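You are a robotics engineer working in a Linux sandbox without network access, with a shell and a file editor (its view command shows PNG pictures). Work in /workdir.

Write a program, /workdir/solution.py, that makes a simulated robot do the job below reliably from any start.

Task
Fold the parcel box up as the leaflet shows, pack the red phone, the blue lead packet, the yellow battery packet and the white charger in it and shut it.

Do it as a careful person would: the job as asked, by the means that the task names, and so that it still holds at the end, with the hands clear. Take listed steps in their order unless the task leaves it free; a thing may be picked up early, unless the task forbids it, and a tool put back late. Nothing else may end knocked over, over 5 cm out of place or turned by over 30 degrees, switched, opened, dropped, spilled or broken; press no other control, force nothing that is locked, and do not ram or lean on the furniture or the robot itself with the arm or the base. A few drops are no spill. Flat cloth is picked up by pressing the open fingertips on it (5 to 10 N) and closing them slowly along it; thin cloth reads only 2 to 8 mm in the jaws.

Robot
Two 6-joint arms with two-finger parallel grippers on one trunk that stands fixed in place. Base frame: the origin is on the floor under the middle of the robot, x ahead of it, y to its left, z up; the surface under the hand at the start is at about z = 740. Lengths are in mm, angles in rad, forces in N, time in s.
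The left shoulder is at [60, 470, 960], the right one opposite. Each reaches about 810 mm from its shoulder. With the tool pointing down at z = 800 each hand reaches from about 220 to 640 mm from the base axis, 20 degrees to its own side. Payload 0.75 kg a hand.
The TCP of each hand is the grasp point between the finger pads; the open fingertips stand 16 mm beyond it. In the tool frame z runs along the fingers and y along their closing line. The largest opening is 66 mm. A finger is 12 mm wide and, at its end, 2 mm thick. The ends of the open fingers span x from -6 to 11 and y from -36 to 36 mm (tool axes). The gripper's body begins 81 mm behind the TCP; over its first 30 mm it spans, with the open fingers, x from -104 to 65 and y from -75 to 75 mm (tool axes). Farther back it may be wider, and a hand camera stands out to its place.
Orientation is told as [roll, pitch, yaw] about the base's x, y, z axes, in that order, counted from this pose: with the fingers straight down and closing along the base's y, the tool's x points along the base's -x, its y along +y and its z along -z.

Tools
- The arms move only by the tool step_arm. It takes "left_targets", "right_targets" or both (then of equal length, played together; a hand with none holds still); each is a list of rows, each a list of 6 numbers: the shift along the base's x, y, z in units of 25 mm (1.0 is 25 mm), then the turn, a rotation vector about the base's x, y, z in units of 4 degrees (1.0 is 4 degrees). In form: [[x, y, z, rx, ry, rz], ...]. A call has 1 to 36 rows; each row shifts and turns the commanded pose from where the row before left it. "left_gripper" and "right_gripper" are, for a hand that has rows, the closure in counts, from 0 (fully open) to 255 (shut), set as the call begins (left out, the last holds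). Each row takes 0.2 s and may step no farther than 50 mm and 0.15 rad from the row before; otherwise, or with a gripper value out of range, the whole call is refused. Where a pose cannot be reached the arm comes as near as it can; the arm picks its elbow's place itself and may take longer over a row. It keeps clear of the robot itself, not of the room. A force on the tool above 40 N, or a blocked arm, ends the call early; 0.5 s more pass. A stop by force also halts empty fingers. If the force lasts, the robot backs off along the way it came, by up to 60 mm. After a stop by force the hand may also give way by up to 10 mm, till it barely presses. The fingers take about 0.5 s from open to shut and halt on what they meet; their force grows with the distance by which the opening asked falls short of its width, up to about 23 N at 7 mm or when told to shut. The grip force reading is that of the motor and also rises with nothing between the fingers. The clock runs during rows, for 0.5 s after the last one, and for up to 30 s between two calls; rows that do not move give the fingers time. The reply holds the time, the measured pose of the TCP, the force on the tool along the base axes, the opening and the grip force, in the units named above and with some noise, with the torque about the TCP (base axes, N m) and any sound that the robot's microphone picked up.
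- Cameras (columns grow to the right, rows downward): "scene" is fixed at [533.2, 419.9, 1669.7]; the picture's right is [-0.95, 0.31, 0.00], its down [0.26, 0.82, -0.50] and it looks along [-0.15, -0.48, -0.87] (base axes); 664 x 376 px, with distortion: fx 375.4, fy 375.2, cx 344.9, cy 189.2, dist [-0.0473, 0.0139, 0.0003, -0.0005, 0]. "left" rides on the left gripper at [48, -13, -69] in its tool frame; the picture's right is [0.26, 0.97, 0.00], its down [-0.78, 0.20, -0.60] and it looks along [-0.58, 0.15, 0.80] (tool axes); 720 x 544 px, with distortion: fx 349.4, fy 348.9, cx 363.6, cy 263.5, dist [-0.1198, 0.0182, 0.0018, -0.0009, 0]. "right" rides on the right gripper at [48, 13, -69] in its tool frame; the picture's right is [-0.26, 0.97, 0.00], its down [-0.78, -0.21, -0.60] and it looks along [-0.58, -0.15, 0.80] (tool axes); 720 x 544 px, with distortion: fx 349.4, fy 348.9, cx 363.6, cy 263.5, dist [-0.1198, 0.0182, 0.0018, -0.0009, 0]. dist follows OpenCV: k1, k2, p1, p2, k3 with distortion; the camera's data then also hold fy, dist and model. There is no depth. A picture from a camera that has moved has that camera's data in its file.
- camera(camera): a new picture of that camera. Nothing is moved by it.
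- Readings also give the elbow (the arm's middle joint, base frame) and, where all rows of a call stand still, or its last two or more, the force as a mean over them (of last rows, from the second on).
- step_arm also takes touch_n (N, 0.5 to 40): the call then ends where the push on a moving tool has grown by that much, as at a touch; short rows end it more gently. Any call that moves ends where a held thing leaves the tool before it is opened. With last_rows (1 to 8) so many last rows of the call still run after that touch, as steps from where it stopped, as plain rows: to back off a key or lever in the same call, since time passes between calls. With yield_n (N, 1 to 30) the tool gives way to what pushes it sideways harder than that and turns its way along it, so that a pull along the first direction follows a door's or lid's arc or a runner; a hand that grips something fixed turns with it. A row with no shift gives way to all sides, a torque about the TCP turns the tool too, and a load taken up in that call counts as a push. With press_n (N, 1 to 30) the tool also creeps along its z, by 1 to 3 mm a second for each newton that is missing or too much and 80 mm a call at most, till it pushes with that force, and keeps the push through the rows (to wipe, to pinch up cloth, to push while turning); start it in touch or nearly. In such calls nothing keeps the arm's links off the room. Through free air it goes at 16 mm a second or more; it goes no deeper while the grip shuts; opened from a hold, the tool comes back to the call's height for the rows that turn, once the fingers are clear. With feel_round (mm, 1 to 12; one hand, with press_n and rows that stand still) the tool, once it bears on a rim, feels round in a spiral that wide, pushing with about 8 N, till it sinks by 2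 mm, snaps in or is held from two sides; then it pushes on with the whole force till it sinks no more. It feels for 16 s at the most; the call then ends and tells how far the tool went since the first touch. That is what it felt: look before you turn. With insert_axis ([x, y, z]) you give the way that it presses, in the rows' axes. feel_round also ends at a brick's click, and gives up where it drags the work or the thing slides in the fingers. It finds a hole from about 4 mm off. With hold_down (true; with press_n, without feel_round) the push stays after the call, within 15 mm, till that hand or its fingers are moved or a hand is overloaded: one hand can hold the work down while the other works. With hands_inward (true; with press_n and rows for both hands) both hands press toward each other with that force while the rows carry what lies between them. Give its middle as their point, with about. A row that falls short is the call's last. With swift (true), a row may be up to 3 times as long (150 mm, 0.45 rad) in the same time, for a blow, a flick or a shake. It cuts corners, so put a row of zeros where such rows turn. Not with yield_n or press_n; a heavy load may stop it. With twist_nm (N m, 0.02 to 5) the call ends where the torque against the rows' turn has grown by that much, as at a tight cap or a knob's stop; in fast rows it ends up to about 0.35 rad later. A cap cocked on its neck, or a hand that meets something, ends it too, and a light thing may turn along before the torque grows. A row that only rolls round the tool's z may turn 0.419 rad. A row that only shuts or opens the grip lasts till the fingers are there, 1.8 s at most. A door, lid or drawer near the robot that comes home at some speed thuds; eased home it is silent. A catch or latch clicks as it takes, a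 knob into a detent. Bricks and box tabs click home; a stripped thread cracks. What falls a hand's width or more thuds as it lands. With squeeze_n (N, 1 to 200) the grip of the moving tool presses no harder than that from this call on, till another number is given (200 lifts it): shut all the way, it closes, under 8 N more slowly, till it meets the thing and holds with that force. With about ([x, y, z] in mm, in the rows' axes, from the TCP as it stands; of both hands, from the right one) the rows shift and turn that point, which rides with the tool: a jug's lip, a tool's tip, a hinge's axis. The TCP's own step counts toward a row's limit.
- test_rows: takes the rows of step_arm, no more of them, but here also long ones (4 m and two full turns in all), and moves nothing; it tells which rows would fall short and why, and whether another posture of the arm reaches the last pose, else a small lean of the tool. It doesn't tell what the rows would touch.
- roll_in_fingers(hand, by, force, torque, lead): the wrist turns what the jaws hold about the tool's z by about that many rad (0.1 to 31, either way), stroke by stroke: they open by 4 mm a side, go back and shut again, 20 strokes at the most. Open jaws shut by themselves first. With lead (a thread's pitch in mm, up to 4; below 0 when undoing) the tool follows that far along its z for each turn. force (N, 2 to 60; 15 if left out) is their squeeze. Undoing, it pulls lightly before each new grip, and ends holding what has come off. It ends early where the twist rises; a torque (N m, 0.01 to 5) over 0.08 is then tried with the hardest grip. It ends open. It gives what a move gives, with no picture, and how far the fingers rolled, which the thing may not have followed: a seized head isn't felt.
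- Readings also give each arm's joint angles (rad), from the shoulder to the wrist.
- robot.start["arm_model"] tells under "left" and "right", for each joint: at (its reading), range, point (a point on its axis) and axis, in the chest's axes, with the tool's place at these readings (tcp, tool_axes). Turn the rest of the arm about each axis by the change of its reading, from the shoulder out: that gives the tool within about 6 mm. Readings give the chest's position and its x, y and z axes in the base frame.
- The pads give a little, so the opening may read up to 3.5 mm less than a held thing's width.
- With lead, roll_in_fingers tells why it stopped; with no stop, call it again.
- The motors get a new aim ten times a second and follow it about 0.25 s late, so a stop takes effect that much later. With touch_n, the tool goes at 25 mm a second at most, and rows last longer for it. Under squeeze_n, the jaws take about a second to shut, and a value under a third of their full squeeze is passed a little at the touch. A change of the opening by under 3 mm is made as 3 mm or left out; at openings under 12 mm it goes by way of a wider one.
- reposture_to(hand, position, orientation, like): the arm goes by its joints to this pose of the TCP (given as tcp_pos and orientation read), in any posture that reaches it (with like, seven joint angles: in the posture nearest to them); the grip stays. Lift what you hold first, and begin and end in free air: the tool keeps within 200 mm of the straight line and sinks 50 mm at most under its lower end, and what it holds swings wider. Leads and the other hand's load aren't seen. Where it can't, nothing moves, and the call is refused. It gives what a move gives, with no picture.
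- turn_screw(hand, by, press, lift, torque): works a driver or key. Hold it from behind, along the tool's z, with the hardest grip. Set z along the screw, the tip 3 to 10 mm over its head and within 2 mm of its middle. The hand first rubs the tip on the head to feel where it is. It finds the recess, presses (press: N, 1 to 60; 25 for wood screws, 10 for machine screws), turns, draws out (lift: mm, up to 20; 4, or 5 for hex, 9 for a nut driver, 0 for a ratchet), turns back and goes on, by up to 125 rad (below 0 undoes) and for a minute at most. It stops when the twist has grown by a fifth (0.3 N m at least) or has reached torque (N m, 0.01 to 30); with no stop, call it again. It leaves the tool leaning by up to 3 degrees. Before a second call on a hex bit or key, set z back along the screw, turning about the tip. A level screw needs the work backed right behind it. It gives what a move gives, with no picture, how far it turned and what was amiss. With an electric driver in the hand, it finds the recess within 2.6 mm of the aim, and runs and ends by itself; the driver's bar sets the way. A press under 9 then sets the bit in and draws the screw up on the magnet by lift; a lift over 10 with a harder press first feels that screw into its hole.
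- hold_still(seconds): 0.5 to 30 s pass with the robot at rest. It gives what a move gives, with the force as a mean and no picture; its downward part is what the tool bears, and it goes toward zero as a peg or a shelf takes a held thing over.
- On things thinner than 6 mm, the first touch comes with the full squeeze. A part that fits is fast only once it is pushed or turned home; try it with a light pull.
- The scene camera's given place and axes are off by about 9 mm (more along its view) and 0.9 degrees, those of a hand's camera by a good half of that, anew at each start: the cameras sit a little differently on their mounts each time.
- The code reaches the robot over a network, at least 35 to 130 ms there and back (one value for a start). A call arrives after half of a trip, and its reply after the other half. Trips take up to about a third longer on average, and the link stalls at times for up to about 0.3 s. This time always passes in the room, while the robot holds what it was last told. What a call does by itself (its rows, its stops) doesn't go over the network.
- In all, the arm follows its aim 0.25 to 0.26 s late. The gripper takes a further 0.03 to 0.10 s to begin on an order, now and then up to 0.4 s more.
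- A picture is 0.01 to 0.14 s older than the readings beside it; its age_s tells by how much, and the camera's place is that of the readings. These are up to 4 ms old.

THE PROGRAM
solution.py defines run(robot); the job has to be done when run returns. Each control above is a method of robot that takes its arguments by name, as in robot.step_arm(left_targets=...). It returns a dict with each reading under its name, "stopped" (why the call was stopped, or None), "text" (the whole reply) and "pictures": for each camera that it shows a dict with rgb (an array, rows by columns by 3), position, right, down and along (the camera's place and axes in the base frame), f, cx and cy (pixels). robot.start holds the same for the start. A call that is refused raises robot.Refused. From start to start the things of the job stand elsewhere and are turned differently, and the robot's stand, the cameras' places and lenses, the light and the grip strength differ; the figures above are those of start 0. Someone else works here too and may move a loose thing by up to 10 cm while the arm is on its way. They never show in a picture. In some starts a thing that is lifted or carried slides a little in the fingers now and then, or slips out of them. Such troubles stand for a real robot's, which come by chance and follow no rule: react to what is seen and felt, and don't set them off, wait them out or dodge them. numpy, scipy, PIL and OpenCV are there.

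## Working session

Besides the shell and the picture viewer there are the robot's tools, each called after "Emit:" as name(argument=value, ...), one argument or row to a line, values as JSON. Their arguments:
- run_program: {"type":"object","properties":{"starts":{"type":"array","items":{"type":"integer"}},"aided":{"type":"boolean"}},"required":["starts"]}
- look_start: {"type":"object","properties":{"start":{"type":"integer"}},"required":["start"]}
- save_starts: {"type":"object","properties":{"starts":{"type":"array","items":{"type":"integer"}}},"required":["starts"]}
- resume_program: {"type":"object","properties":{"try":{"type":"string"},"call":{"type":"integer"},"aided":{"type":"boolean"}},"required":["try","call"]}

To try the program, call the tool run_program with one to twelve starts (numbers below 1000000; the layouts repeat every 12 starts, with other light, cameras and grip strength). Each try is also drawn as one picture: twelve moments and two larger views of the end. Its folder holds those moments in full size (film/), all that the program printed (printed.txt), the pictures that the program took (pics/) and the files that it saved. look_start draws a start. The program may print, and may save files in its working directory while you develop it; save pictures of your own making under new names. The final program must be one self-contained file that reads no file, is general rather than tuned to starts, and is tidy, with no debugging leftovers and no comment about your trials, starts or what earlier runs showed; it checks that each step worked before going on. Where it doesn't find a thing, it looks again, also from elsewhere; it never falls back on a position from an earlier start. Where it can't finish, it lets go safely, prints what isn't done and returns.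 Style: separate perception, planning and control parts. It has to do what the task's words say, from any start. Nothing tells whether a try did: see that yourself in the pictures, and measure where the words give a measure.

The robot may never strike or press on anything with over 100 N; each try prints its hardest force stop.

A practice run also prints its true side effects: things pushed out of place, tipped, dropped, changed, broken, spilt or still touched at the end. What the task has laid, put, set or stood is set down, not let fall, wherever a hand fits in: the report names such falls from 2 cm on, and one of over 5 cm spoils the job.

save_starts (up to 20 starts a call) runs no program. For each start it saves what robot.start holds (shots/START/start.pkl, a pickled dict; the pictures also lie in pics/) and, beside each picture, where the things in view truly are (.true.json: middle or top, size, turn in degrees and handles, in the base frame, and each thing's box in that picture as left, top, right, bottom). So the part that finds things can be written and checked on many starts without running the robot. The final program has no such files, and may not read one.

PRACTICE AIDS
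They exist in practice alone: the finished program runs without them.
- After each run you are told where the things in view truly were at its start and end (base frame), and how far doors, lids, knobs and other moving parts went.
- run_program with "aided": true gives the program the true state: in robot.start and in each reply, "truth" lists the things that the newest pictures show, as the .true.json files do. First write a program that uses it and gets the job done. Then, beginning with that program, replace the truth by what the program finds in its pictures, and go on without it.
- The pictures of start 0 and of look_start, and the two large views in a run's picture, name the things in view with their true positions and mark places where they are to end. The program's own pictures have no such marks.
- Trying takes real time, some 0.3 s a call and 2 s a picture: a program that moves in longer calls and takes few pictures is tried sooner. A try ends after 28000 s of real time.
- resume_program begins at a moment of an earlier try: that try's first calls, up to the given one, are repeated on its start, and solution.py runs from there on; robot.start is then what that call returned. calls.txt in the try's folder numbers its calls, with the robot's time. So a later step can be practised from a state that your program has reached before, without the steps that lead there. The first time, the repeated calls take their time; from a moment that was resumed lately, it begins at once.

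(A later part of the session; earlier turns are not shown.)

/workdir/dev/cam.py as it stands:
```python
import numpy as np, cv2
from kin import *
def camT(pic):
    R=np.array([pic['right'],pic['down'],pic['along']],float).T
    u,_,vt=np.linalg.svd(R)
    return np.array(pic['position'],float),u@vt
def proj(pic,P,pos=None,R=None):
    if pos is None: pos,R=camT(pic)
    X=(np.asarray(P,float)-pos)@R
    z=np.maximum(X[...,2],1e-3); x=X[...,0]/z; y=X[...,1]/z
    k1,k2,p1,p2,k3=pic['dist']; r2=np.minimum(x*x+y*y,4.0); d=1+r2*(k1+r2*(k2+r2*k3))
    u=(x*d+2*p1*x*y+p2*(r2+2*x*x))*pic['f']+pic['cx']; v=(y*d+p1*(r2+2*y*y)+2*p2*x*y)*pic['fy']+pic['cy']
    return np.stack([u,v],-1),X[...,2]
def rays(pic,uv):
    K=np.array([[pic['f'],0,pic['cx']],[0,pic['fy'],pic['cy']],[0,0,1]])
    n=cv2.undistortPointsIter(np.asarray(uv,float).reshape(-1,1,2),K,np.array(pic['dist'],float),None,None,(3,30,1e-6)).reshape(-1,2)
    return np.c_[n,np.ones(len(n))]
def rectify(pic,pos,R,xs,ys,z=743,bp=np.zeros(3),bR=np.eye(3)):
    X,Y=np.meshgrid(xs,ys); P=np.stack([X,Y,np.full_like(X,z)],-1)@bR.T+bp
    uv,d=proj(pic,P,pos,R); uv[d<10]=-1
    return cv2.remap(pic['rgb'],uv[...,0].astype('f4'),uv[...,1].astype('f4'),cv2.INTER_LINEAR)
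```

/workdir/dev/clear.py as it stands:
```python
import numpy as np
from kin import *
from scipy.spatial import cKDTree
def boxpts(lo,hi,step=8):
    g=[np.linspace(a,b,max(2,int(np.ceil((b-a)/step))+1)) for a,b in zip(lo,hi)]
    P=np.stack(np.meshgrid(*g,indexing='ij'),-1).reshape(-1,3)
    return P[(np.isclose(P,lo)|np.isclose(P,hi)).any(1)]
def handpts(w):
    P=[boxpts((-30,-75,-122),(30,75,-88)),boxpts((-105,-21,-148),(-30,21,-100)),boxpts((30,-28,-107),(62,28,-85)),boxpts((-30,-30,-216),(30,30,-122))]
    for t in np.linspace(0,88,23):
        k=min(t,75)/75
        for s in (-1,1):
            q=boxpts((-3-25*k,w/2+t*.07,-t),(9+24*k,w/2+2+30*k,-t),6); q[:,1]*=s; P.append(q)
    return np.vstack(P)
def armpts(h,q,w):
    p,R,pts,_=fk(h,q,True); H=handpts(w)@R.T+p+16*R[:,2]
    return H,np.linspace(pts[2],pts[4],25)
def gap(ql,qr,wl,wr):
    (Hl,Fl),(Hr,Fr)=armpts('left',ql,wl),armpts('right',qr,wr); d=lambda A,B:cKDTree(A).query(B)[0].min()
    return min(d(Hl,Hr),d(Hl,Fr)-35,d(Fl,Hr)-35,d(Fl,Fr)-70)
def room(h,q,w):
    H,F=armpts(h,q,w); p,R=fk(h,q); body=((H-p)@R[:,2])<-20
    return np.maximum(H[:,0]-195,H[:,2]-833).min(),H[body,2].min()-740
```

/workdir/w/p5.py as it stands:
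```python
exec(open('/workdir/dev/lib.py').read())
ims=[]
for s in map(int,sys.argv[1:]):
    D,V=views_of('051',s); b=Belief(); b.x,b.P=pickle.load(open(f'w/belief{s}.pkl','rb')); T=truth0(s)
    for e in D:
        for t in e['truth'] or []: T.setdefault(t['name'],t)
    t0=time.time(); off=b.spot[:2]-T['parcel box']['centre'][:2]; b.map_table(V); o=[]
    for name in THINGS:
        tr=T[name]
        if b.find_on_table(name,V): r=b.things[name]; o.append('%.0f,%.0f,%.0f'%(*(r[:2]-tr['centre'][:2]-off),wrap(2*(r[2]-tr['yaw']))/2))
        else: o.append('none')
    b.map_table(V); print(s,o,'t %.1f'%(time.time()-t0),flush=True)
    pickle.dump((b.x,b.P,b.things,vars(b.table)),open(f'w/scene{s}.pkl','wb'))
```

```bash
cd /workdir; sed -n 200,415p dev/ctl.py; cat runs/049_start7/printed.txt | tail -40; tail -5 runs/049_start7/calls.txt
```

```text
    def PB(ro,w,F,dz=0):
        R=hand(az,ro,flip); return W(g,H-n*(d+1)+[0,0,dz],R,(3,-np.sign(R[:,1]@n)*(w/2+1),0),(0,0,-F))
    g.go(h,*PB(-2,66,0,75)[:2],grip=0); g.line(h,[PB(-2,66,0,8)],free=True,step=12)
    g.line(h,[PB(-2,66,0),PB(-2,66,20)],step=3); g.say(tag+' land',h)
    w=L+d; g.line(h,[PB(-2,w,22)]*4,grip=count(w-11),squeeze_n=sq); g.say(tag+' shut',h); print('d %.1f'%(a.width+1.7-L))
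    w=a.width+1; g.line(h,[PB(ro,w,22)]*int(1+wait*5),turn=4); g.say(tag+' top',h)
    g.line(h,[PB(ro*.7,w,8),PB(ro*.4,w,4)],turn=5)
    g.line(h,[PB(ro*.2,66,0,3),PB(0,66,0,8)],grip=0,turn=5); g.say(tag+' rel',h)
def sweep(g,h,H,az,L,flip,th0,th1,wait,tag='',lean=0,r=40,F=0,first=True):
    n=Rz(az)@np.array([1.,0,0]); H=np.array([*H,1.3]); R=hand(az,-2,flip,lean); pt=(9 if lean>3 else -3 if lean<-3 else 3,np.sign(R[:,1]@n)*33,0)
    P=lambda u,z,F=(0,0,0):W(g,H+n*u+[0,0,z],R,pt,F); c=lambda t:np.cos(np.radians(t)); s=lambda t:np.sin(np.radians(t))
    ps=[]
    for t in np.r_[np.arange(th0,th1,10),th1]:
        if t<=90: k=L-7; ps.append(P(k*c(t),max(k*s(t)-(k-r)*1.5,1)))
        else: ps.append(P(r*c(t)+1.3*s(t),r*s(t)-1.3*c(t)))
    g.line(h,[P(L*c(th0)+9,max(L*s(th0)-12,1)+8),P(L*c(th0)+9,max(L*s(th0)-12,1))],grip=0)
    g.line(h,ps,step=10); g.say(tag+' over',h)
    if F: g.line(h,[P(r*c(th1),r*s(th1)+1.3,(0,0,-F))]); g.say(tag+' press',h)
    p=g.arm[h].goal()
    g.line(h,[(*p,g.arm[h].F)]*int(wait*5+1))
    g.line(h,[P(r*c(t)+3*s(t),r*s(t)-3*c(t)) for t in np.arange(th1-20,85,-20)]+[P(18,r),P(25,L+20)],step=14,free=True); g.say(tag+' rest',h)
def park(g,h):
    s=1 if h=='left' else -1; p,R=g.arm[h].goal()
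    if p[2]<850: g.line(h,[(np.r_[p[:2],850],R)],step=25)
    g.go(h,[400,200 if s>0 else -400,900],tool(-90*s,10))
def ear(g,h,sx,sy,e0=-18,e1=115,wait=4,lean=30,r=42,z=9):
    R=tool(-90*sy,lean); pt=(-3,np.sign(R[0,1]*sx)*33,0)
    def P(e,o=1.3,z=z):
        c,s=np.cos(np.radians(e)),np.sin(np.radians(e))
        return W(g,[sx*(101.5-r*s+o*c),sy*(78.3+r*c+o*s),z+6],R,pt)
    g.go(h,*P(e0,14,80)[:2],grip=0); g.line(h,[P(e0,14)],step=12,free=True)
    g.line(h,[P(e) for e in np.linspace(e0,e1,10)]+[P(e1)]*int(wait*5),step=10); g.say(f'ear{sx}{sy} in',h)
    g.line(h,[P(90),P(50,6),P(50,10,80)],step=15,free=True); g.say(f'ear{sx}{sy} rest',h)
cs=lambda t:(np.cos(np.radians(t)),np.sin(np.radians(t)))
def strip(g,h,flip=-1,x=0,y0=-81.7,az=-90,L=114.5,top=88,wait=4,push=14):
    n=Rz(az)@np.array([1.,0,0]); H=np.array([x,y0,1.3]); R=hand(az,-10,flip); pt=(3,np.sign(R[:,1]@n)*33,0)
    P=lambda u,z,Fu=0,Fz=0:W(g,H+n*u+[0,0,z],hand(az,np.interp(u,[20,90],[-22,-10]),flip),pt,n*Fu+[0,0,Fz])
    g.go(h,*P(L+9,75)[:2],grip=0); g.line(h,[P(L+9,7)],step=12,free=True)
    g.line(h,[P(L+9,-1.3),P(L+9,-1.3,0,-6),P(L,-1.3,-push,-6)],step=3); g.say('push',h)
    ps=[]
    for t in (2,5,10,15,20):
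        c,s=cs(t); f=np.interp(t,[2,20],[push*.8,7]); ps.append(P(L*c,L*s-1.3,-f*c,3-f*s))
    g.line(h,ps,step=5); g.say('20',h); ps=[]
    for t in np.r_[30:top:10,top]:
        c,s=cs(t); ps.append(P(L*c,L*s-np.interp(t,[20,60],[2,18]),np.interp(t,[20,60,80],[-6,-2,0])))
    g.line(h,ps+[ps[-1]]*int(wait*5),step=10); g.say('top',h)
    g.line(h,[P(50,L*.8),P(L*.85,L*.7),P(L*.85,L+5)],step=15,free=True); g.say('rest',h)
def roll(g,h,flip=-1,lean=22,x=0):
    az=-90; n=Rz(az)@np.array([1.,0,0]); H=np.array([x,-81.7,1.3])
    def P(u,z,ro,y,F=0):
        R=hand(az,ro,flip,lean); return W(g,H+n*u+[0,0,z],R,(6,np.sign(R[:,1]@n)*y,0),n*F)
    g.line(h,[P(100,118,-18,-35),P(100,62,-18,-35)],step=15,free=True,grip=0)
    g.line(h,[P(95*cs(t)[0],95*cs(t)[1],-18,-35) for t in (45,60,75,90)],step=10); g.say('wall',h)
    for fs in ((15,30,45),(60,75,90),(100,)):
        g.line(h,[P(-40*cs(f)[1],55+40*cs(f)[0],-18,-34,0) for f in fs],step=8); g.say(f'f{fs[-1]}',h)
    g.look('right')
    for w,z,ro in ((42,34,-18),(34,27,-10),(24,23,-5),(14,21,0)):
        g.line(h,[P(0,z,ro,w/2)]*3,grip=count(w),squeeze_n=200); g.say(f'w{w}',h)
        if w==42: rise(g,'right',70); g.line('right',[W(g,[0,110,90],tool(-90,25))],step=20)
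    g.line(h,[P(-1,20,0,5)]*8,grip=255); g.say('shut',h); g.look('right')
    g.line(h,[P(-3.3,20,0,0)]*3,grip=count(30)); g.line(h,[P(-3.3,85,0,0)],step=15,free=True); g.say('rest',h)

def inbox(g,h,pt):
    p,R=g.arm[h].tip(); return Rz(-g.st['yaw'])@(p+R@np.array(pt,float)-g.st['bp'])
def sweep(g,h,H,az,L,flip,th0,th1,wait,tag='',lean=0,r=42):
    n=Rz(az)@np.array([1.,0,0]); H=np.array([*H,1.3]); R=hand(az,-2,flip,lean); pt=(9 if lean>3 else -3 if lean<-3 else 3,np.sign(R[:,1]@n)*33,0)
    P=lambda u,z,F=(0,0,0):W(g,H+n*u+[0,0,z],R,pt,F); c=lambda t:np.cos(np.radians(t)); s=lambda t:np.sin(np.radians(t))
    ps=[]
    for t in np.r_[np.arange(th0,th1,10),th1]:
        if t<=90: k=L-7; ps.append(P(k*c(t),max(k*s(t)-(k-r)*1.5,1)))
        else: ps.append(P(r*c(t)+1.3*s(t),r*s(t)-1.3*c(t)))
    g.line(h,[P(L*c(th0)+9,max(L*s(th0)-12,1)+8),P(L*c(th0)+9,max(L*s(th0)-12,1))],grip=0)
    g.line(h,ps,step=10); F=np.zeros(2); t=th1; T=np.array([r*c(t)+1.3*s(t),r*s(t)-1.3*c(t)]); held=0
    for i in range(14):
        b=inbox(g,h,pt)-H; m=np.array([b@n,b[2]]); th=np.degrees(np.arctan2(m[1],m[0])+np.arcsin(1.3/np.linalg.norm(m)))%360
        if i==0 or held>=wait/1.5-1: g.say(f'{tag} th {th:.0f} r {np.linalg.norm(m):.0f} F {F}',h)
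        if abs(th-th1)>2: F+=.6*(T-m); F*=min(1,22/np.linalg.norm(F))
        else: held+=1
        if held>=wait/1.5: break
        g.line(h,[P(*T,n*F[0]+[0,0,F[1]])]*5)
    g.line(h,[P(*T)]+[P(r*c(t)+3*s(t),r*s(t)-3*c(t)) for t in np.arange(th1-20,105,-20)]+[P(-8,r),P(-8,L+8),P(15,L+25)],step=14,free=True); g.say(tag+' rest',h)
def ear(g,h,sx,sy,e0=-28,lean=30,r=42,z=15,wend=20,wait=6):
    R=tool(-90*sy,lean); sg=np.sign(R[0,1]*sx)
    Q=lambda u,v,y,z=z:W(g,[sx*(101.5-u),sy*(78.3-v),z],R,(-3,sg*y,0))
    def P(e,o=1.3,z=z):
        c,s=cs(e); return Q(r*s-o*c,-r*c-o*s,33,z)
    g.go(h,*P(e0,12,85)[:2],grip=0); g.line(h,[P(e0,12)],step=12,free=True)
    g.line(h,[P(e) for e in np.linspace(e0,108,9)]+[P(108)]*6,step=10); g.say(f'ear{sx}{sy} in',h)
    g.line(h,[Q(40,-66,33),Q(30,-66,-33),Q(30,0,-33),Q(30,30,-33)],step=12); g.say('pass2',h)
    g.line(h,[Q(wend/2-1.3,38,0)]*int(wait*5),grip=count(wend)); g.say('pinch',h)
    g.line(h,[Q(20,45,0),Q(-8,45,33,45),Q(4,45,33,45),Q(4,45,33,45),Q(-4,45,33,50),Q(-4,45,33,85)],grip=0,step=12,free=True); g.say('rest',h)

def front(g,h,flip=-1,x=0,skip=0):
    az=-90; n=Rz(az)@np.array([1.,0,0]); H=np.array([x,-81.7,1.3])
    if not skip: lift(g,h,(x,-136.7),az,59.5,flip,'inner',d=1,ro=25); sync(g)
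    def P(u,z,ro,y,F=(0,0)):
        R=hand(az,ro,flip); return W(g,H+n*u+[0,0,z],R,(3,np.sign(R[:,1]@n)*y,0),n*F[0]+[0,0,F[1]])
    L=56; r=38; k=L-7
    g.line(h,[P(58+L+8,9,-2,33),P(58+L+8,1,-2,33)],grip=0)
    g.line(h,[P(58+L*cs(t)[0],L*cs(t)[1]-d,-2,33,(-F,0)) for t,d,F in ((10,8.7,5),(20,8.7,5),(35,9,4),(50,10,3))],step=6); g.say('sweep50',h)
    g.line(h,[P(58+L*cs(t)[0],L*cs(t)[1]-d,-2,33,(-F,0)) for t,d,F in ((65,15,2),(80,20,1),(90,22,0))],step=8); g.say('sweep',h)
    g.line(h,[P(58,33,0,0)]*7,grip=255,squeeze_n=200); g.say('pinch',h)
    def C(fw,ps,F=0): return P(57*cs(fw)[0]+33*cs(ps)[0],57*cs(fw)[1]+33*cs(ps)[1],ps-90,0,(-F*cs(fw)[1],F*cs(fw)[0]))
    g.line(h,[C(5,90,4),C(15,90,6),C(30,90,4)],step=5); g.say('30',h)
    g.line(h,[C(45,90,3),C(60,90,2),C(75,86,2)]+[C(90,84,2)]*20,step=8); g.say('up',h)
    g.line(h,[C(70,90),P(30,80,0,0)],step=10); g.line(h,[P(30,80,0,0),P(30,80,0,0),P(30,120,-5,0)],grip=0,step=15,free=True); g.say('let go',h)
def roll(g,h,flip=-1,lean=0,x=0):
    az=-90; n=Rz(az)@np.array([1.,0,0]); H=np.array([x,-81.7,1.3])
    def P(u,z,ro,y,F=0):
        R=hand(az,ro,flip,lean); return W(g,H+n*u+[0,0,z],R,(6,np.sign(R[:,1]@n)*y,0),n*F)
    C=lambda fw,ps,r=40:P(56*cs(fw)[0]+r*cs(ps)[0],56*cs(fw)[1]+r*cs(ps)[1],-18,-35)
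    g.line(h,[P(65,135,-18,-35),P(65,82,-18,-35)],step=15,free=True,grip=0)
    for cfg in (((52,90),(70,110)),((85,140),(88,165)),((88,190),)):
        g.line(h,[C(*c) for c in cfg],step=8); g.say(f'{cfg[-1]}',h)
    g.look('right'); p,R=g.arm['right'].goal(); g.line('right',[(p,R),W(g,[0,30,20],tool(-90,33)),W(g,[0,110,90],tool(-90,25))],step=20); g.say('alone',h)
    for w,z,ro in ((42,34,-18),(34,27,-10),(24,23,-5),(14,21,0)):
        g.line(h,[P(0,z,ro,w/2)]*3,grip=count(w),squeeze_n=200); g.say(f'w{w}',h)
    g.line(h,[P(-1,20,0,5)]*8,grip=255); g.say('shut',h); g.look('right')
    g.line(h,[P(-3.3,20,0,0)]*3,grip=count(30)); g.line(h,[P(-3.3,85,0,0)],step=15,free=True); g.say('rest',h)

def FP(g,x=0,flip=-1,lean=0):
    az=-90; n=Rz(az)@np.array([1.,0,0]); H=np.array([x,-81.7,1.3])
    def P(u,z,ro,y,F=(0,0)):
        R=hand(az,ro,flip,lean); return W(g,H+n*u+[0,0,z],R,(3,np.sign(R[:,1]@n)*y,0),n*F[0]+[0,0,F[1]])
    return P

def hold(g,h,xy,az,lean=33,F=22,w=66,z=2.6,spin=0):
    R=tool(az,lean,spin); pt=((-3 if spin else 9) if lean>3 else 3,0,0); P=lambda dz,F=0:W(g,[*xy,z+dz],R,pt,(0,0,-F))
    g.go(h,*P(75)[:2],grip=count(w)); g.line(h,[P(8)],step=12,free=True); g.line(h,[P(0),P(0,F)],step=4)
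def BP(g,flip=1,x=0,lean=0):
    """poses in the lid's plane of motion: y,z in box frame; pad>0 = outer finger"""
    n=np.array([0,1.,0])
    def P(y,z,ro,pad,F=(0,0)):
        R=hand(90,ro,flip,lean); return W(g,[x,y,z],R,(3,np.sign(R[:,1]@n)*pad,0),[0,F[0],F[1]])
    return P
def back(g,h,flip=1,lam=40):
    P=BP(g,flip); L=257.4; y0=81.6
    g.go(h,*P(y0+L+10,75,-10,33)[:2],grip=0); g.line(h,[P(y0+L+10,8,-10,33)],step=12,free=True)
    g.line(h,[P(y0+L+10,0,-10,33),P(y0+L+10,0,-10,33,(0,-6)),P(y0+L,0,-10,33,(-9,-6))],step=3); g.say('push',h)
    def E(t,f,d): c,s=cs(t); return P(y0+L*c,L*s-d,-10,33,(-f*c,2-f*s))
    g.line(h,[E(2,8,0),E(5,6,0),E(10,5,0),E(20,4,1)],step=6); g.say('20',h)
    g.line(h,[E(t,f,d) for t,f,d in ((30,3,4),(40,2,8),(50,1,12),(60,0,16))],step=12); g.say('60',h)
    g.line(h,[E(t,0,20) for t in (70,80,88)],step=12); g.say('88',h)
    def Q(l,w): c,s=cs(l); return P(y0-182*s+1.3*c,56.5+182*c,-10-l*.5,w/2)
    g.line(h,[Q(0,30)]*3,grip=count(30))
    for l in (15,30,lam): g.line(h,[Q(l-7,30),Q(l,30)],step=8); g.say(f'lid{l}',h)
    g.line(h,[Q(lam,30)]*15); g.line(h,[Q(20,30),Q(0,30)]+[P(y0+237*cs(t)[0],237*cs(t)[1],-10,15) for t in (80,70)]+[P(y0+290*cs(65)[0],290*cs(65)[1],-10,15)],step=14,free=True); g.say('rest',h)
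def back(g,h,flip=1,lam=40):
    P=BP(g,flip); y0=81.6
    g.line(h,[P(352,40,-20,33),P(352,14,-42,33)],step=12,turn=6); g.line(h,[P(350,4,-42,33)],step=5,free=True)
    def E(t,r,ro): c,s=cs(t); return P(y0+r*c,r*s+3,ro,33)
    g.line(h,[E(0,242,-42)],step=6); g.say('under',h)
    g.line(h,[E(5,241,-42),E(10,240,-42),E(20,238,-42)],step=8); g.say('20',h)
    g.line(h,[E(30,236,-40),E(40,234,-35),E(50,232,-30),E(60,232,-25)],step=12); g.say('60',h)
    g.line(h,[E(70,232,-20),E(80,232,-20),E(90,232,-20)],step=12); g.say('90',h)
    def Q(l,w): c,s=cs(l); return P(y0-177*s,56.5+177*c,-20-l*.3,w/2)
    g.line(h,[Q(0,34)]*3,grip=count(34))
    for l in (15,30,lam): g.line(h,[Q(l-7,34),Q(l,34)],step=8); g.say(f'lid{l}',h)
    g.line(h,[Q(lam,34)]*15); g.line(h,[Q(20,34),Q(0,34)]+[P(y0+232*cs(t)[0],232*cs(t)[1],-20,17) for t in (80,70)]+[P(y0+300*cs(65)[0],300*cs(65)[1],-10,17)],step=14,free=True); g.say('rest',h)
def tow(g,h,C,yaw,lean=15):
    """pinch the front wall and pull the box to C"""
    P=FP(g,lean=0); g.go(h,*P(-3.3,120,0,0)[:2],grip=count(50)); g.line(h,[P(-3.3,70,0,0)],step=12,free=True); g.line(h,[P(-3.3,35,0,0)],step=8,free=True)
    g.line(h,[P(-3.3,35,0,0)]*5,grip=255,squeeze_n=200); g.say('pinched',h)
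    g.st['bp']=np.array([*C,740.]); g.st['yaw']=yaw; P=FP(g)
    g.line(h,[P(-3.3,35,0,0)],step=10); g.say('towed',h)
    g.line(h,[P(-3.3,35,0,0)]*3,grip=count(50)); g.line(h,[P(-3.3,110,0,0)],step=15,free=True); g.say('free',h)
def pack(g,h,it,xy,lean=14):
    a=g.arm[h]; c=np.array([*it['centre'][:2],740.]); w,l,ht=it['size']; zt=ht/2-2; best=None
    for az in (it['yaw']+90,it['yaw']-90):
        for sp in (0,180):
            R=tool(az,lean,sp); q=a.solve(c+[0,0,zt],R); q2=a.solve(*W(g,[*xy,zt],tool(90,lean,sp))[:2])
            if ok(q,.1) and ok(q2,.05):
                s=np.abs(q-q2)[3:].sum()+sp/90
                if best is None or s<best[0]: best=(s,R,sp)
    _,R,sp=best; pt=(3,0,0)
    g.go(h,*at(c+[0,0,130],R,pt)[:2],grip=0); g.line(h,[at(c+[0,0,40],R,pt)],step=14,free=True); g.line(h,[at(c+[0,0,zt],R,pt)],step=8)
    g.line(h,[at(c+[0,0,zt],R,pt)]*5,grip=255,squeeze_n=200); g.say('grip',h,False)
    g.line(h,[at(c+[0,0,110],R,pt)],step=12); Q=lambda z:W(g,[*xy,z+zt+2.6],tool(90,lean,sp),pt)
    g.go(h,*Q(100)[:2]); g.line(h,[Q(35)],step=12,free=True); g.line(h,[Q(-2)],step=5); g.say('down',h,False)
    g.line(h,[Q(-1)]*2,grip=count(w+6)); g.line(h,[Q(100)],step=12,free=True)
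    for t in g.r['truth']:
        if t['name']==it['name']: print(t['name'],Rz(-g.st['yaw'])@(np.array(t['centre'])-g.st['bp']),t['yaw'],t['tilt'],'want',xy)
def local(g,h,ymin=137):
    import flatfit
    a=g.arm[h]; pic=g.look(h,'local')
    if not pic: return
    sync(g); e=g.pics[-1]; pos,R=truecam(e,a.mnt,a.off); M=Rz(g.st['yaw']); p0,R0_=M.T@(pos-g.st['bp']),M.T@R
    S=flatfit.segs; flatfit.segs=lambda:np.array([s for s in S() if s[:,1].min()>ymin and not any(k*s[:,0].min()>97 and k*s[:,0].max()>97 for k in g.st.get('up',()))])
    p1,R1,d=flatfit.fit(pic,p0,R0_,flatfit.feats(pic),(50,30,20,12,8,5,4)); flatfit.segs=S
    t=M.T@(a.tip()[0]-a.bias-g.st['bp']); t1=p1+R1@R0_.T@(t-p0); a.bias=M@(t1-t)
    print('local',h,a.bias,'rot',np.degrees(M@rv(R1@R0_.T)),len(d['px']),'%.2f'%np.median(np.abs(d['px'])),np.sqrt(np.diag(d['cov']))[:3])
def over(g,h,H,az,L,flip,th0,th1,wait,tag=''):
    sweep(g,h,H,az,L,flip,th0,th1,wait,tag,r=L-11)
def boxpose(g,c='scene'):
    g.look(c); sync(g)
def lift(g,h,H,az,L,flip,tag='',z=2.6,ro=32,sq=18,wait=2,d=None):
    n=Rz(az)@np.array([1.,0,0]); H=np.array([*H,z]); a=g.arm[h]
    if d is None: d=min((66-L)/2,7)
    def PB(ro,w,F,dz=0,Fl=0):
        R=hand(az,ro,flip); return W(g,H-n*(d+1)+[0,0,dz],R,(3,-np.sign(R[:,1]@n)*(w/2+1),0),np.array([0,0,-F])-n*Fl)
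    g.go(h,*PB(-2,66,0,75)[:2],grip=0); g.line(h,[PB(-2,66,0,8)],free=True,step=12)
    g.line(h,[PB(-2,66,0),PB(-2,66,20)],step=3)
    w=L+d; g.line(h,[PB(-2,w,22,0,4)]*5,grip=count(w-20),squeeze_n=sq); g.say(tag+' shut',h)
    w=a.width+1; g.line(h,[PB(ro*.6,w-1,22,0,4)]+[PB(ro,w-3,22,0,4)]*int(1+wait*5),turn=4); g.say(tag+' top',h)
    g.line(h,[PB(ro*.7,w,8),PB(ro*.4,w,4)],turn=5,squeeze_n=6)
    g.line(h,[PB(ro*.2,66,0,3),PB(0,66,0,8)],grip=0,turn=5); g.say(tag+' rel',h)
def flapsweep(g,h,th0=19,th1=105,w=24):
    P=BP(g,1); L=48.5; y0=290.5
    E=lambda t,d,F=0:P(y0+L*cs(t)[0]+d*.47,1.3+L*cs(t)[1]-d,-25,w/2,(-F,0))
    g.go(h,*P(y0+L+14,90,-25,w/2)[:2],grip=count(w)); g.line(h,[P(y0+L+14,8,-25,w/2)],step=12,free=True)
    g.line(h,[E(th0,9,3),E(35,9,3),E(50,10,2)]+[P(y0+37*cs(t)[0]+1.3,1.3+37*cs(t)[1],-25,w/2,(-2,0)) for t in (65,80,95)+(th1,)*20],step=7); g.say('flap',h)
    g.line(h,[P(y0+25,38,-25,w/2),P(y0+45,30,-25,w/2),P(y0+80,30,-25,w/2)] if 0 else [P(y0+8,40,-25,w/2),P(y0+22,62,-25,w/2),P(y0+50,110,-25,w/2)],step=12,free=True); g.say('flap rest',h)
def lidpt(bw,lam,r,o=1.3):
    c,s=cs(bw); c2,s2=cs(bw+lam); return np.array([0,81.6+55.2*c+r*c2+o*s2,1.3+55.2*s+r*s2-o*c2])
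def flappt(al,ph,l,o=1.3):
    c,s=cs(ph-al); return lidpt(90,90-al,153.7,0)+[0,-l*c-o*s,-l*s+o*c]
#357 (34, 66, 32, 37) l [413.2 161.4 865.5] err [ 0.6 -1.7  0.7] F [ 7.2 -6.1 -0.8] w 60.1 g 0.2 None None None bw=90 iw=100 llw=100 lid=56 lf=68 rlw=99 rs=89
#358 (31, 80, 33, 36) l [413.5 162.8 855. ] err [ 0.8 -0.   0.5] F [ 8.2 -4.8 -1.4] w 54.2 g 0.7 None None None bw=86 iw=100 llw=100 lid=64 lf=76 rlw=99 rs=89
#359 (29, 95, 34, 35) l [413.7 160.1 848.2] err [ 1.1 -0.1  0.6] F [ 7.  -3.  -0.4] w 48.5 g 0.6 None None None bw=85 iw=100 llw=100 lid=68 lf=91 rlw=99 rs=89
#360 (27, 110, 35, 33) l [414.5 158.9 843.1] err [2.  1.9 0.5] F [4.1 0.3 0.3] w 41.9 g 1.1 None None None bw=85 iw=100 llw=100 lid=69 lf=103 rlw=99 rs=89
#361 (21, 110, 35, 31) l [414.5 163.1 827.9] err [ 1.9  1.9 -2.5] F [1.6 3.4 5.5] w 41.9 g 0.7 None None None bw=86 iw=100 llw=99 lid=74 lf=103 rlw=99 rs=89
#362 (17, 107, 35, 29) l [414.4 164.6 820.7] err [ 1.7  0.6 -1.8] F [1.9 1.  4.6] w 40.0 g 2.7 None None None bw=86 iw=100 llw=99 lid=77 lf=104 rlw=99 rs=89
#363 (12, 101, 35, 24) l [414.3 167.9 812. ] err [ 1.5  0.7 -1.4] F [-6.4  6.1  4.7] w 40.0 g 2.9 None None None bw=87 iw=100 llw=99 lid=82 lf=97 rlw=99 rs=89
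#366 open l [414.  185.4 813.8] err [ 0.4 -3.7  1. ] F [ 7.2 -6.5 -1.6] w 66.0 g 0.0 [409.0, 114.0, 741.0] 178.0 0 bw=87 fw=90 iw=100 llw=99 ls=89 lid=83 lf=93 rlw=99 rs=89 wt=79
#367 shut l [413.2 190.8 789.5] err [-0.5 -0.4 -5.4] F [ 0.3 -0.4  8.2] w 66.0 g 0.0 [409.0, 114.0, 741.0] 178.0 0 bw=89 fw=90 iw=100 llw=99 ls=90 lid=94 lf=86 rlw=99 rs=90 wt=79
#368 free r [405.8 -50.  890.4] err [ 0.6 -0.7  1.8] F [ 7.7  7.5 -2.2] w 65.7 g 0.1 [409.0, 114.0, 741.0] 178.0 0 bw=89 fw=90 iw=100 llw=99 ls=90 lid=94 lf=86 rlw=99 rs=90 wt=79
#369 free l [413.7 190.2 895.2] err [ 0.1 -0.9  0.3] F [ 1.8 -0.3 -3.5] w 66.0 g 0.1 [409.0, 114.0, 741.0] 178.0 0 bw=88 fw=90 iw=100 llw=99 ls=90 lid=95 lf=85 rlw=99 rs=90 wt=79
#371 end r [405.4 -51.  890.3] err [ 0.1 -1.7  1.6] F [ 6.3  5.7 -3.2] w 65.7 g 0.1 [409.0, 114.0, 741.0] 178.0 0 bw=88 fw=90 iw=100 llw=99 ls=90 lid=95 lf=85 rlw=99 rs=90 wt=79
369 858.6 s step_arm
370 884.1 s hold_still
371 884.2 s camera
372 884.3 s camera
373 884.4 s camera
```

```bash
cd /workdir; for s in 0 1 2 3 4 5 6 7 8 9 10 11; do echo $s; done | xargs -P2 -n6 python w/p5.py; cat runs/051_start3/calls.txt | head -30; python - <<'E'
import json,glob
for f in glob.glob('/workdir/shots/3/pics/*scene*.true.json'):
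    d=json.load(open(f))
    for t in d['things']: print(t)
E
```

```text
6 ['-0,-3,-0', '5,-0,-1', '1,-2,-0', '1,-0,-3'] t 4.7
0 ['2,-2,0', '-1,-0,0', '-2,1,-1', '-1,-0,0'] t 5.4
7 ['-4,-9,3', '-3,0,0', '-5,2,-1', '-3,-0,0'] t 4.9
1 ['-3,0,2', '-5,0,1', '-3,0,-2', '-6,1,0'] t 5.3
2 ['0,0,-0', '1,0,0', '1,-3,0', '-0,-1,1'] t 4.3
8 ['-2,-3,-2', '-1,1,0', '-4,-4,2', '-3,-3,0'] t 5.5
3 ['-4,-3,0', '-5,-1,1', '-3,-0,1', '-8,-1,0'] t 4.2
9 ['-3,-1,0', '-3,1,0', '-1,2,2', '-4,0,2'] t 4.6
4 ['1,-0,-1', '3,0,-0', '2,-1,0', '-0,0,0'] t 4.5
10 ['-0,-3,0', '0,-0,0', '-1,-2,1', '-1,-1,-0'] t 4.6
5 ['2,-0,-0', '2,1,1', '4,-7,-2', '2,-1,0'] t 4.7
11 ['-1,-0,0', '-0,-1,1', '-1,0,-2', '-3,0,-0'] t 4.1
1 7.6 s step_arm
2 7.7 s camera
3 11.7 s step_arm
4 11.8 s camera
5 19.6 s step_arm
6 19.7 s camera
7 23.7 s step_arm
8 23.7 s camera
9 26.3 s step_arm
10 26.4 s camera
11 30.6 s step_arm
12 30.6 s camera
13 34.9 s step_arm
14 34.9 s camera
15 39.1 s step_arm
16 40.6 s step_arm
17 42.0 s step_arm
18 43.0 s step_arm
19 44.4 s step_arm
20 45.5 s step_arm
21 47.7 s step_arm
22 49.3 s step_arm
23 50.5 s step_arm
24 51.9 s step_arm
25 53.0 s step_arm
26 54.0 s step_arm
27 55.2 s step_arm
28 59.4 s step_arm
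29 61.0 s step_arm
30 62.3 s step_arm
{'name': 'parcel box', 'centre': [401.0, -126.0, 741.0], 'size': [203.0, 163.0, 3.0], 'yaw': -155.0, 'tilt': 0, 'foot_top_z': [740.0, 743.0], 'box': [296, 185, 389, 263]}
{'name': 'red phone', 'centre': [287.0, 128.0, 748.0], 'size': [49.0, 112.0, 17.0], 'yaw': -112.0, 'tilt': 0, 'foot_top_z': [740.0, 757.0], 'box': [259, 162, 296, 176]}
{'name': 'parcel box inside', 'top': [402.0, -128.0, 743.0], 'size': [176.0, 126.0], 'yaw': -155.0}
{'name': 'blue lead packet', 'centre': [357.0, 233.0, 750.0], 'size': [42.0, 85.0, 20.0], 'yaw': -67.0, 'tilt': 0, 'foot_top_z': [740.0, 760.0], 'box': [284, 130, 304, 148]}
{'name': 'yellow battery packet', 'centre': [460.0, 168.0, 748.0], 'size': [44.0, 66.0, 16.0], 'yaw': -28.0, 'tilt': 0, 'foot_top_z': [740.0, 756.0], 'box': [318, 137, 334, 155]}
{'name': 'white charger', 'centre': [515.0, 287.0, 752.0], 'size': [40.0, 52.0, 24.0], 'yaw': -12.0, 'tilt': 0, 'foot_top_z': [740.0, 764.0], 'box': [323, 113, 335, 128]}
{'name': 'parcel box right front ear', 'centre': [239.0, -84.0, 741.0], 'handles': [[233.0, -61.0, 741.0]], 'moves': 'turns', 'axis': [0.9, 0.43, 0.0], 'pivot': [250.0, -111.0, 741.0], 'now': -0.0, 'shut_open': [90.0, 0.0], 'box': [271, 216, 296, 239]}
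{'name': 'parcel box front wall', 'centre': [354.0, -27.0, 741.0], 'moves': 'turns', 'axis': [0.9, 0.43, 0.0], 'pivot': [366.0, -52.0, 741.0], 'now': -0.0, 'shut_open': [90.0, 0.0], 'box': [283, 175, 346, 226]}
{'name': 'parcel box wall top', 'centre': [341.0, 1.0, 741.0], 'moves': 'turns', 'axis': [0.9, 0.43, 0.0], 'pivot': [343.0, -2.0, 741.0], 'now': -0.0, 'shut_open': [90.0, 0.0], 'box': [282, 175, 332, 214]}
{'name': 'parcel box inner wall', 'centre': [328.0, 28.0, 741.0], 'handles': [[320.0, 46.0, 741.0]], 'moves': 'turns', 'axis': [0.9, 0.43, 0.0], 'pivot': [340.0, 4.0, 741.0], 'now': -0.0, 'shut_open': [90.0, 0.0], 'box': [271, 168, 331, 213]}
{'name': 'parcel box right side', 'centre': [284.0, -181.0, 741.0], 'moves': 'turns', 'axis': [-0.43, 0.9, 0.0], 'pivot': [309.0, -169.0, 741.0], 'now': 0.0, 'shut_open': [90.0, 0.0], 'box': [282, 227, 340, 276]}
{'name': 'parcel box left front ear', 'centre': [472.0, 26.0, 741.0], 'handles': [[452.0, 42.0, 741.0]], 'moves': 'turns', 'axis': [0.9, 0.43, 0.0], 'pivot': [485.0, 0.0, 741.0], 'now': -0.0, 'shut_open': [90.0, 0.0], 'box': [334, 168, 358, 184]}
{'name': 'parcel box right back ear', 'centre': [330.0, -278.0, 741.0], 'handles': [[344.0, -297.0, 741.0]], 'moves': 'turns', 'axis': [-0.9, -0.43, 0.0], 'pivot': [317.0, -252.0, 741.0], 'now': 0.0, 'shut_open': [90.0, 0.0], 'box': [325, 263, 356, 288]}
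{'name': 'parcel box left side', 'centre': [518.0, -71.0, 741.0], 'moves': 'turns', 'axis': [0.43, -0.9, 0.0], 'pivot': [493.0, -83.0, 741.0], 'now': 0.0, 'shut_open': [90.0, 0.0], 'box': [347, 175, 400, 213]}
{'name': 'parcel box back wall', 'centre': [448.0, -225.0, 741.0], 'moves': 'turns', 'axis': [-0.9, -0.43, 0.0], 'pivot': [436.0, -200.0, 741.0], 'now': -0.0, 'shut_open': [90.0, 0.0], 'box': [341, 213, 405, 275]}
{'name': 'parcel box left back ear', 'centre': [564.0, -168.0, 741.0], 'handles': [[563.0, -194.0, 741.0]], 'moves': 'turns', 'axis': [-0.9, -0.43, 0.0], 'pivot': [552.0, -142.0, 741.0], 'now': 0.0, 'shut_open': [90.0, 0.0], 'box': [389, 202, 415, 225]}
```

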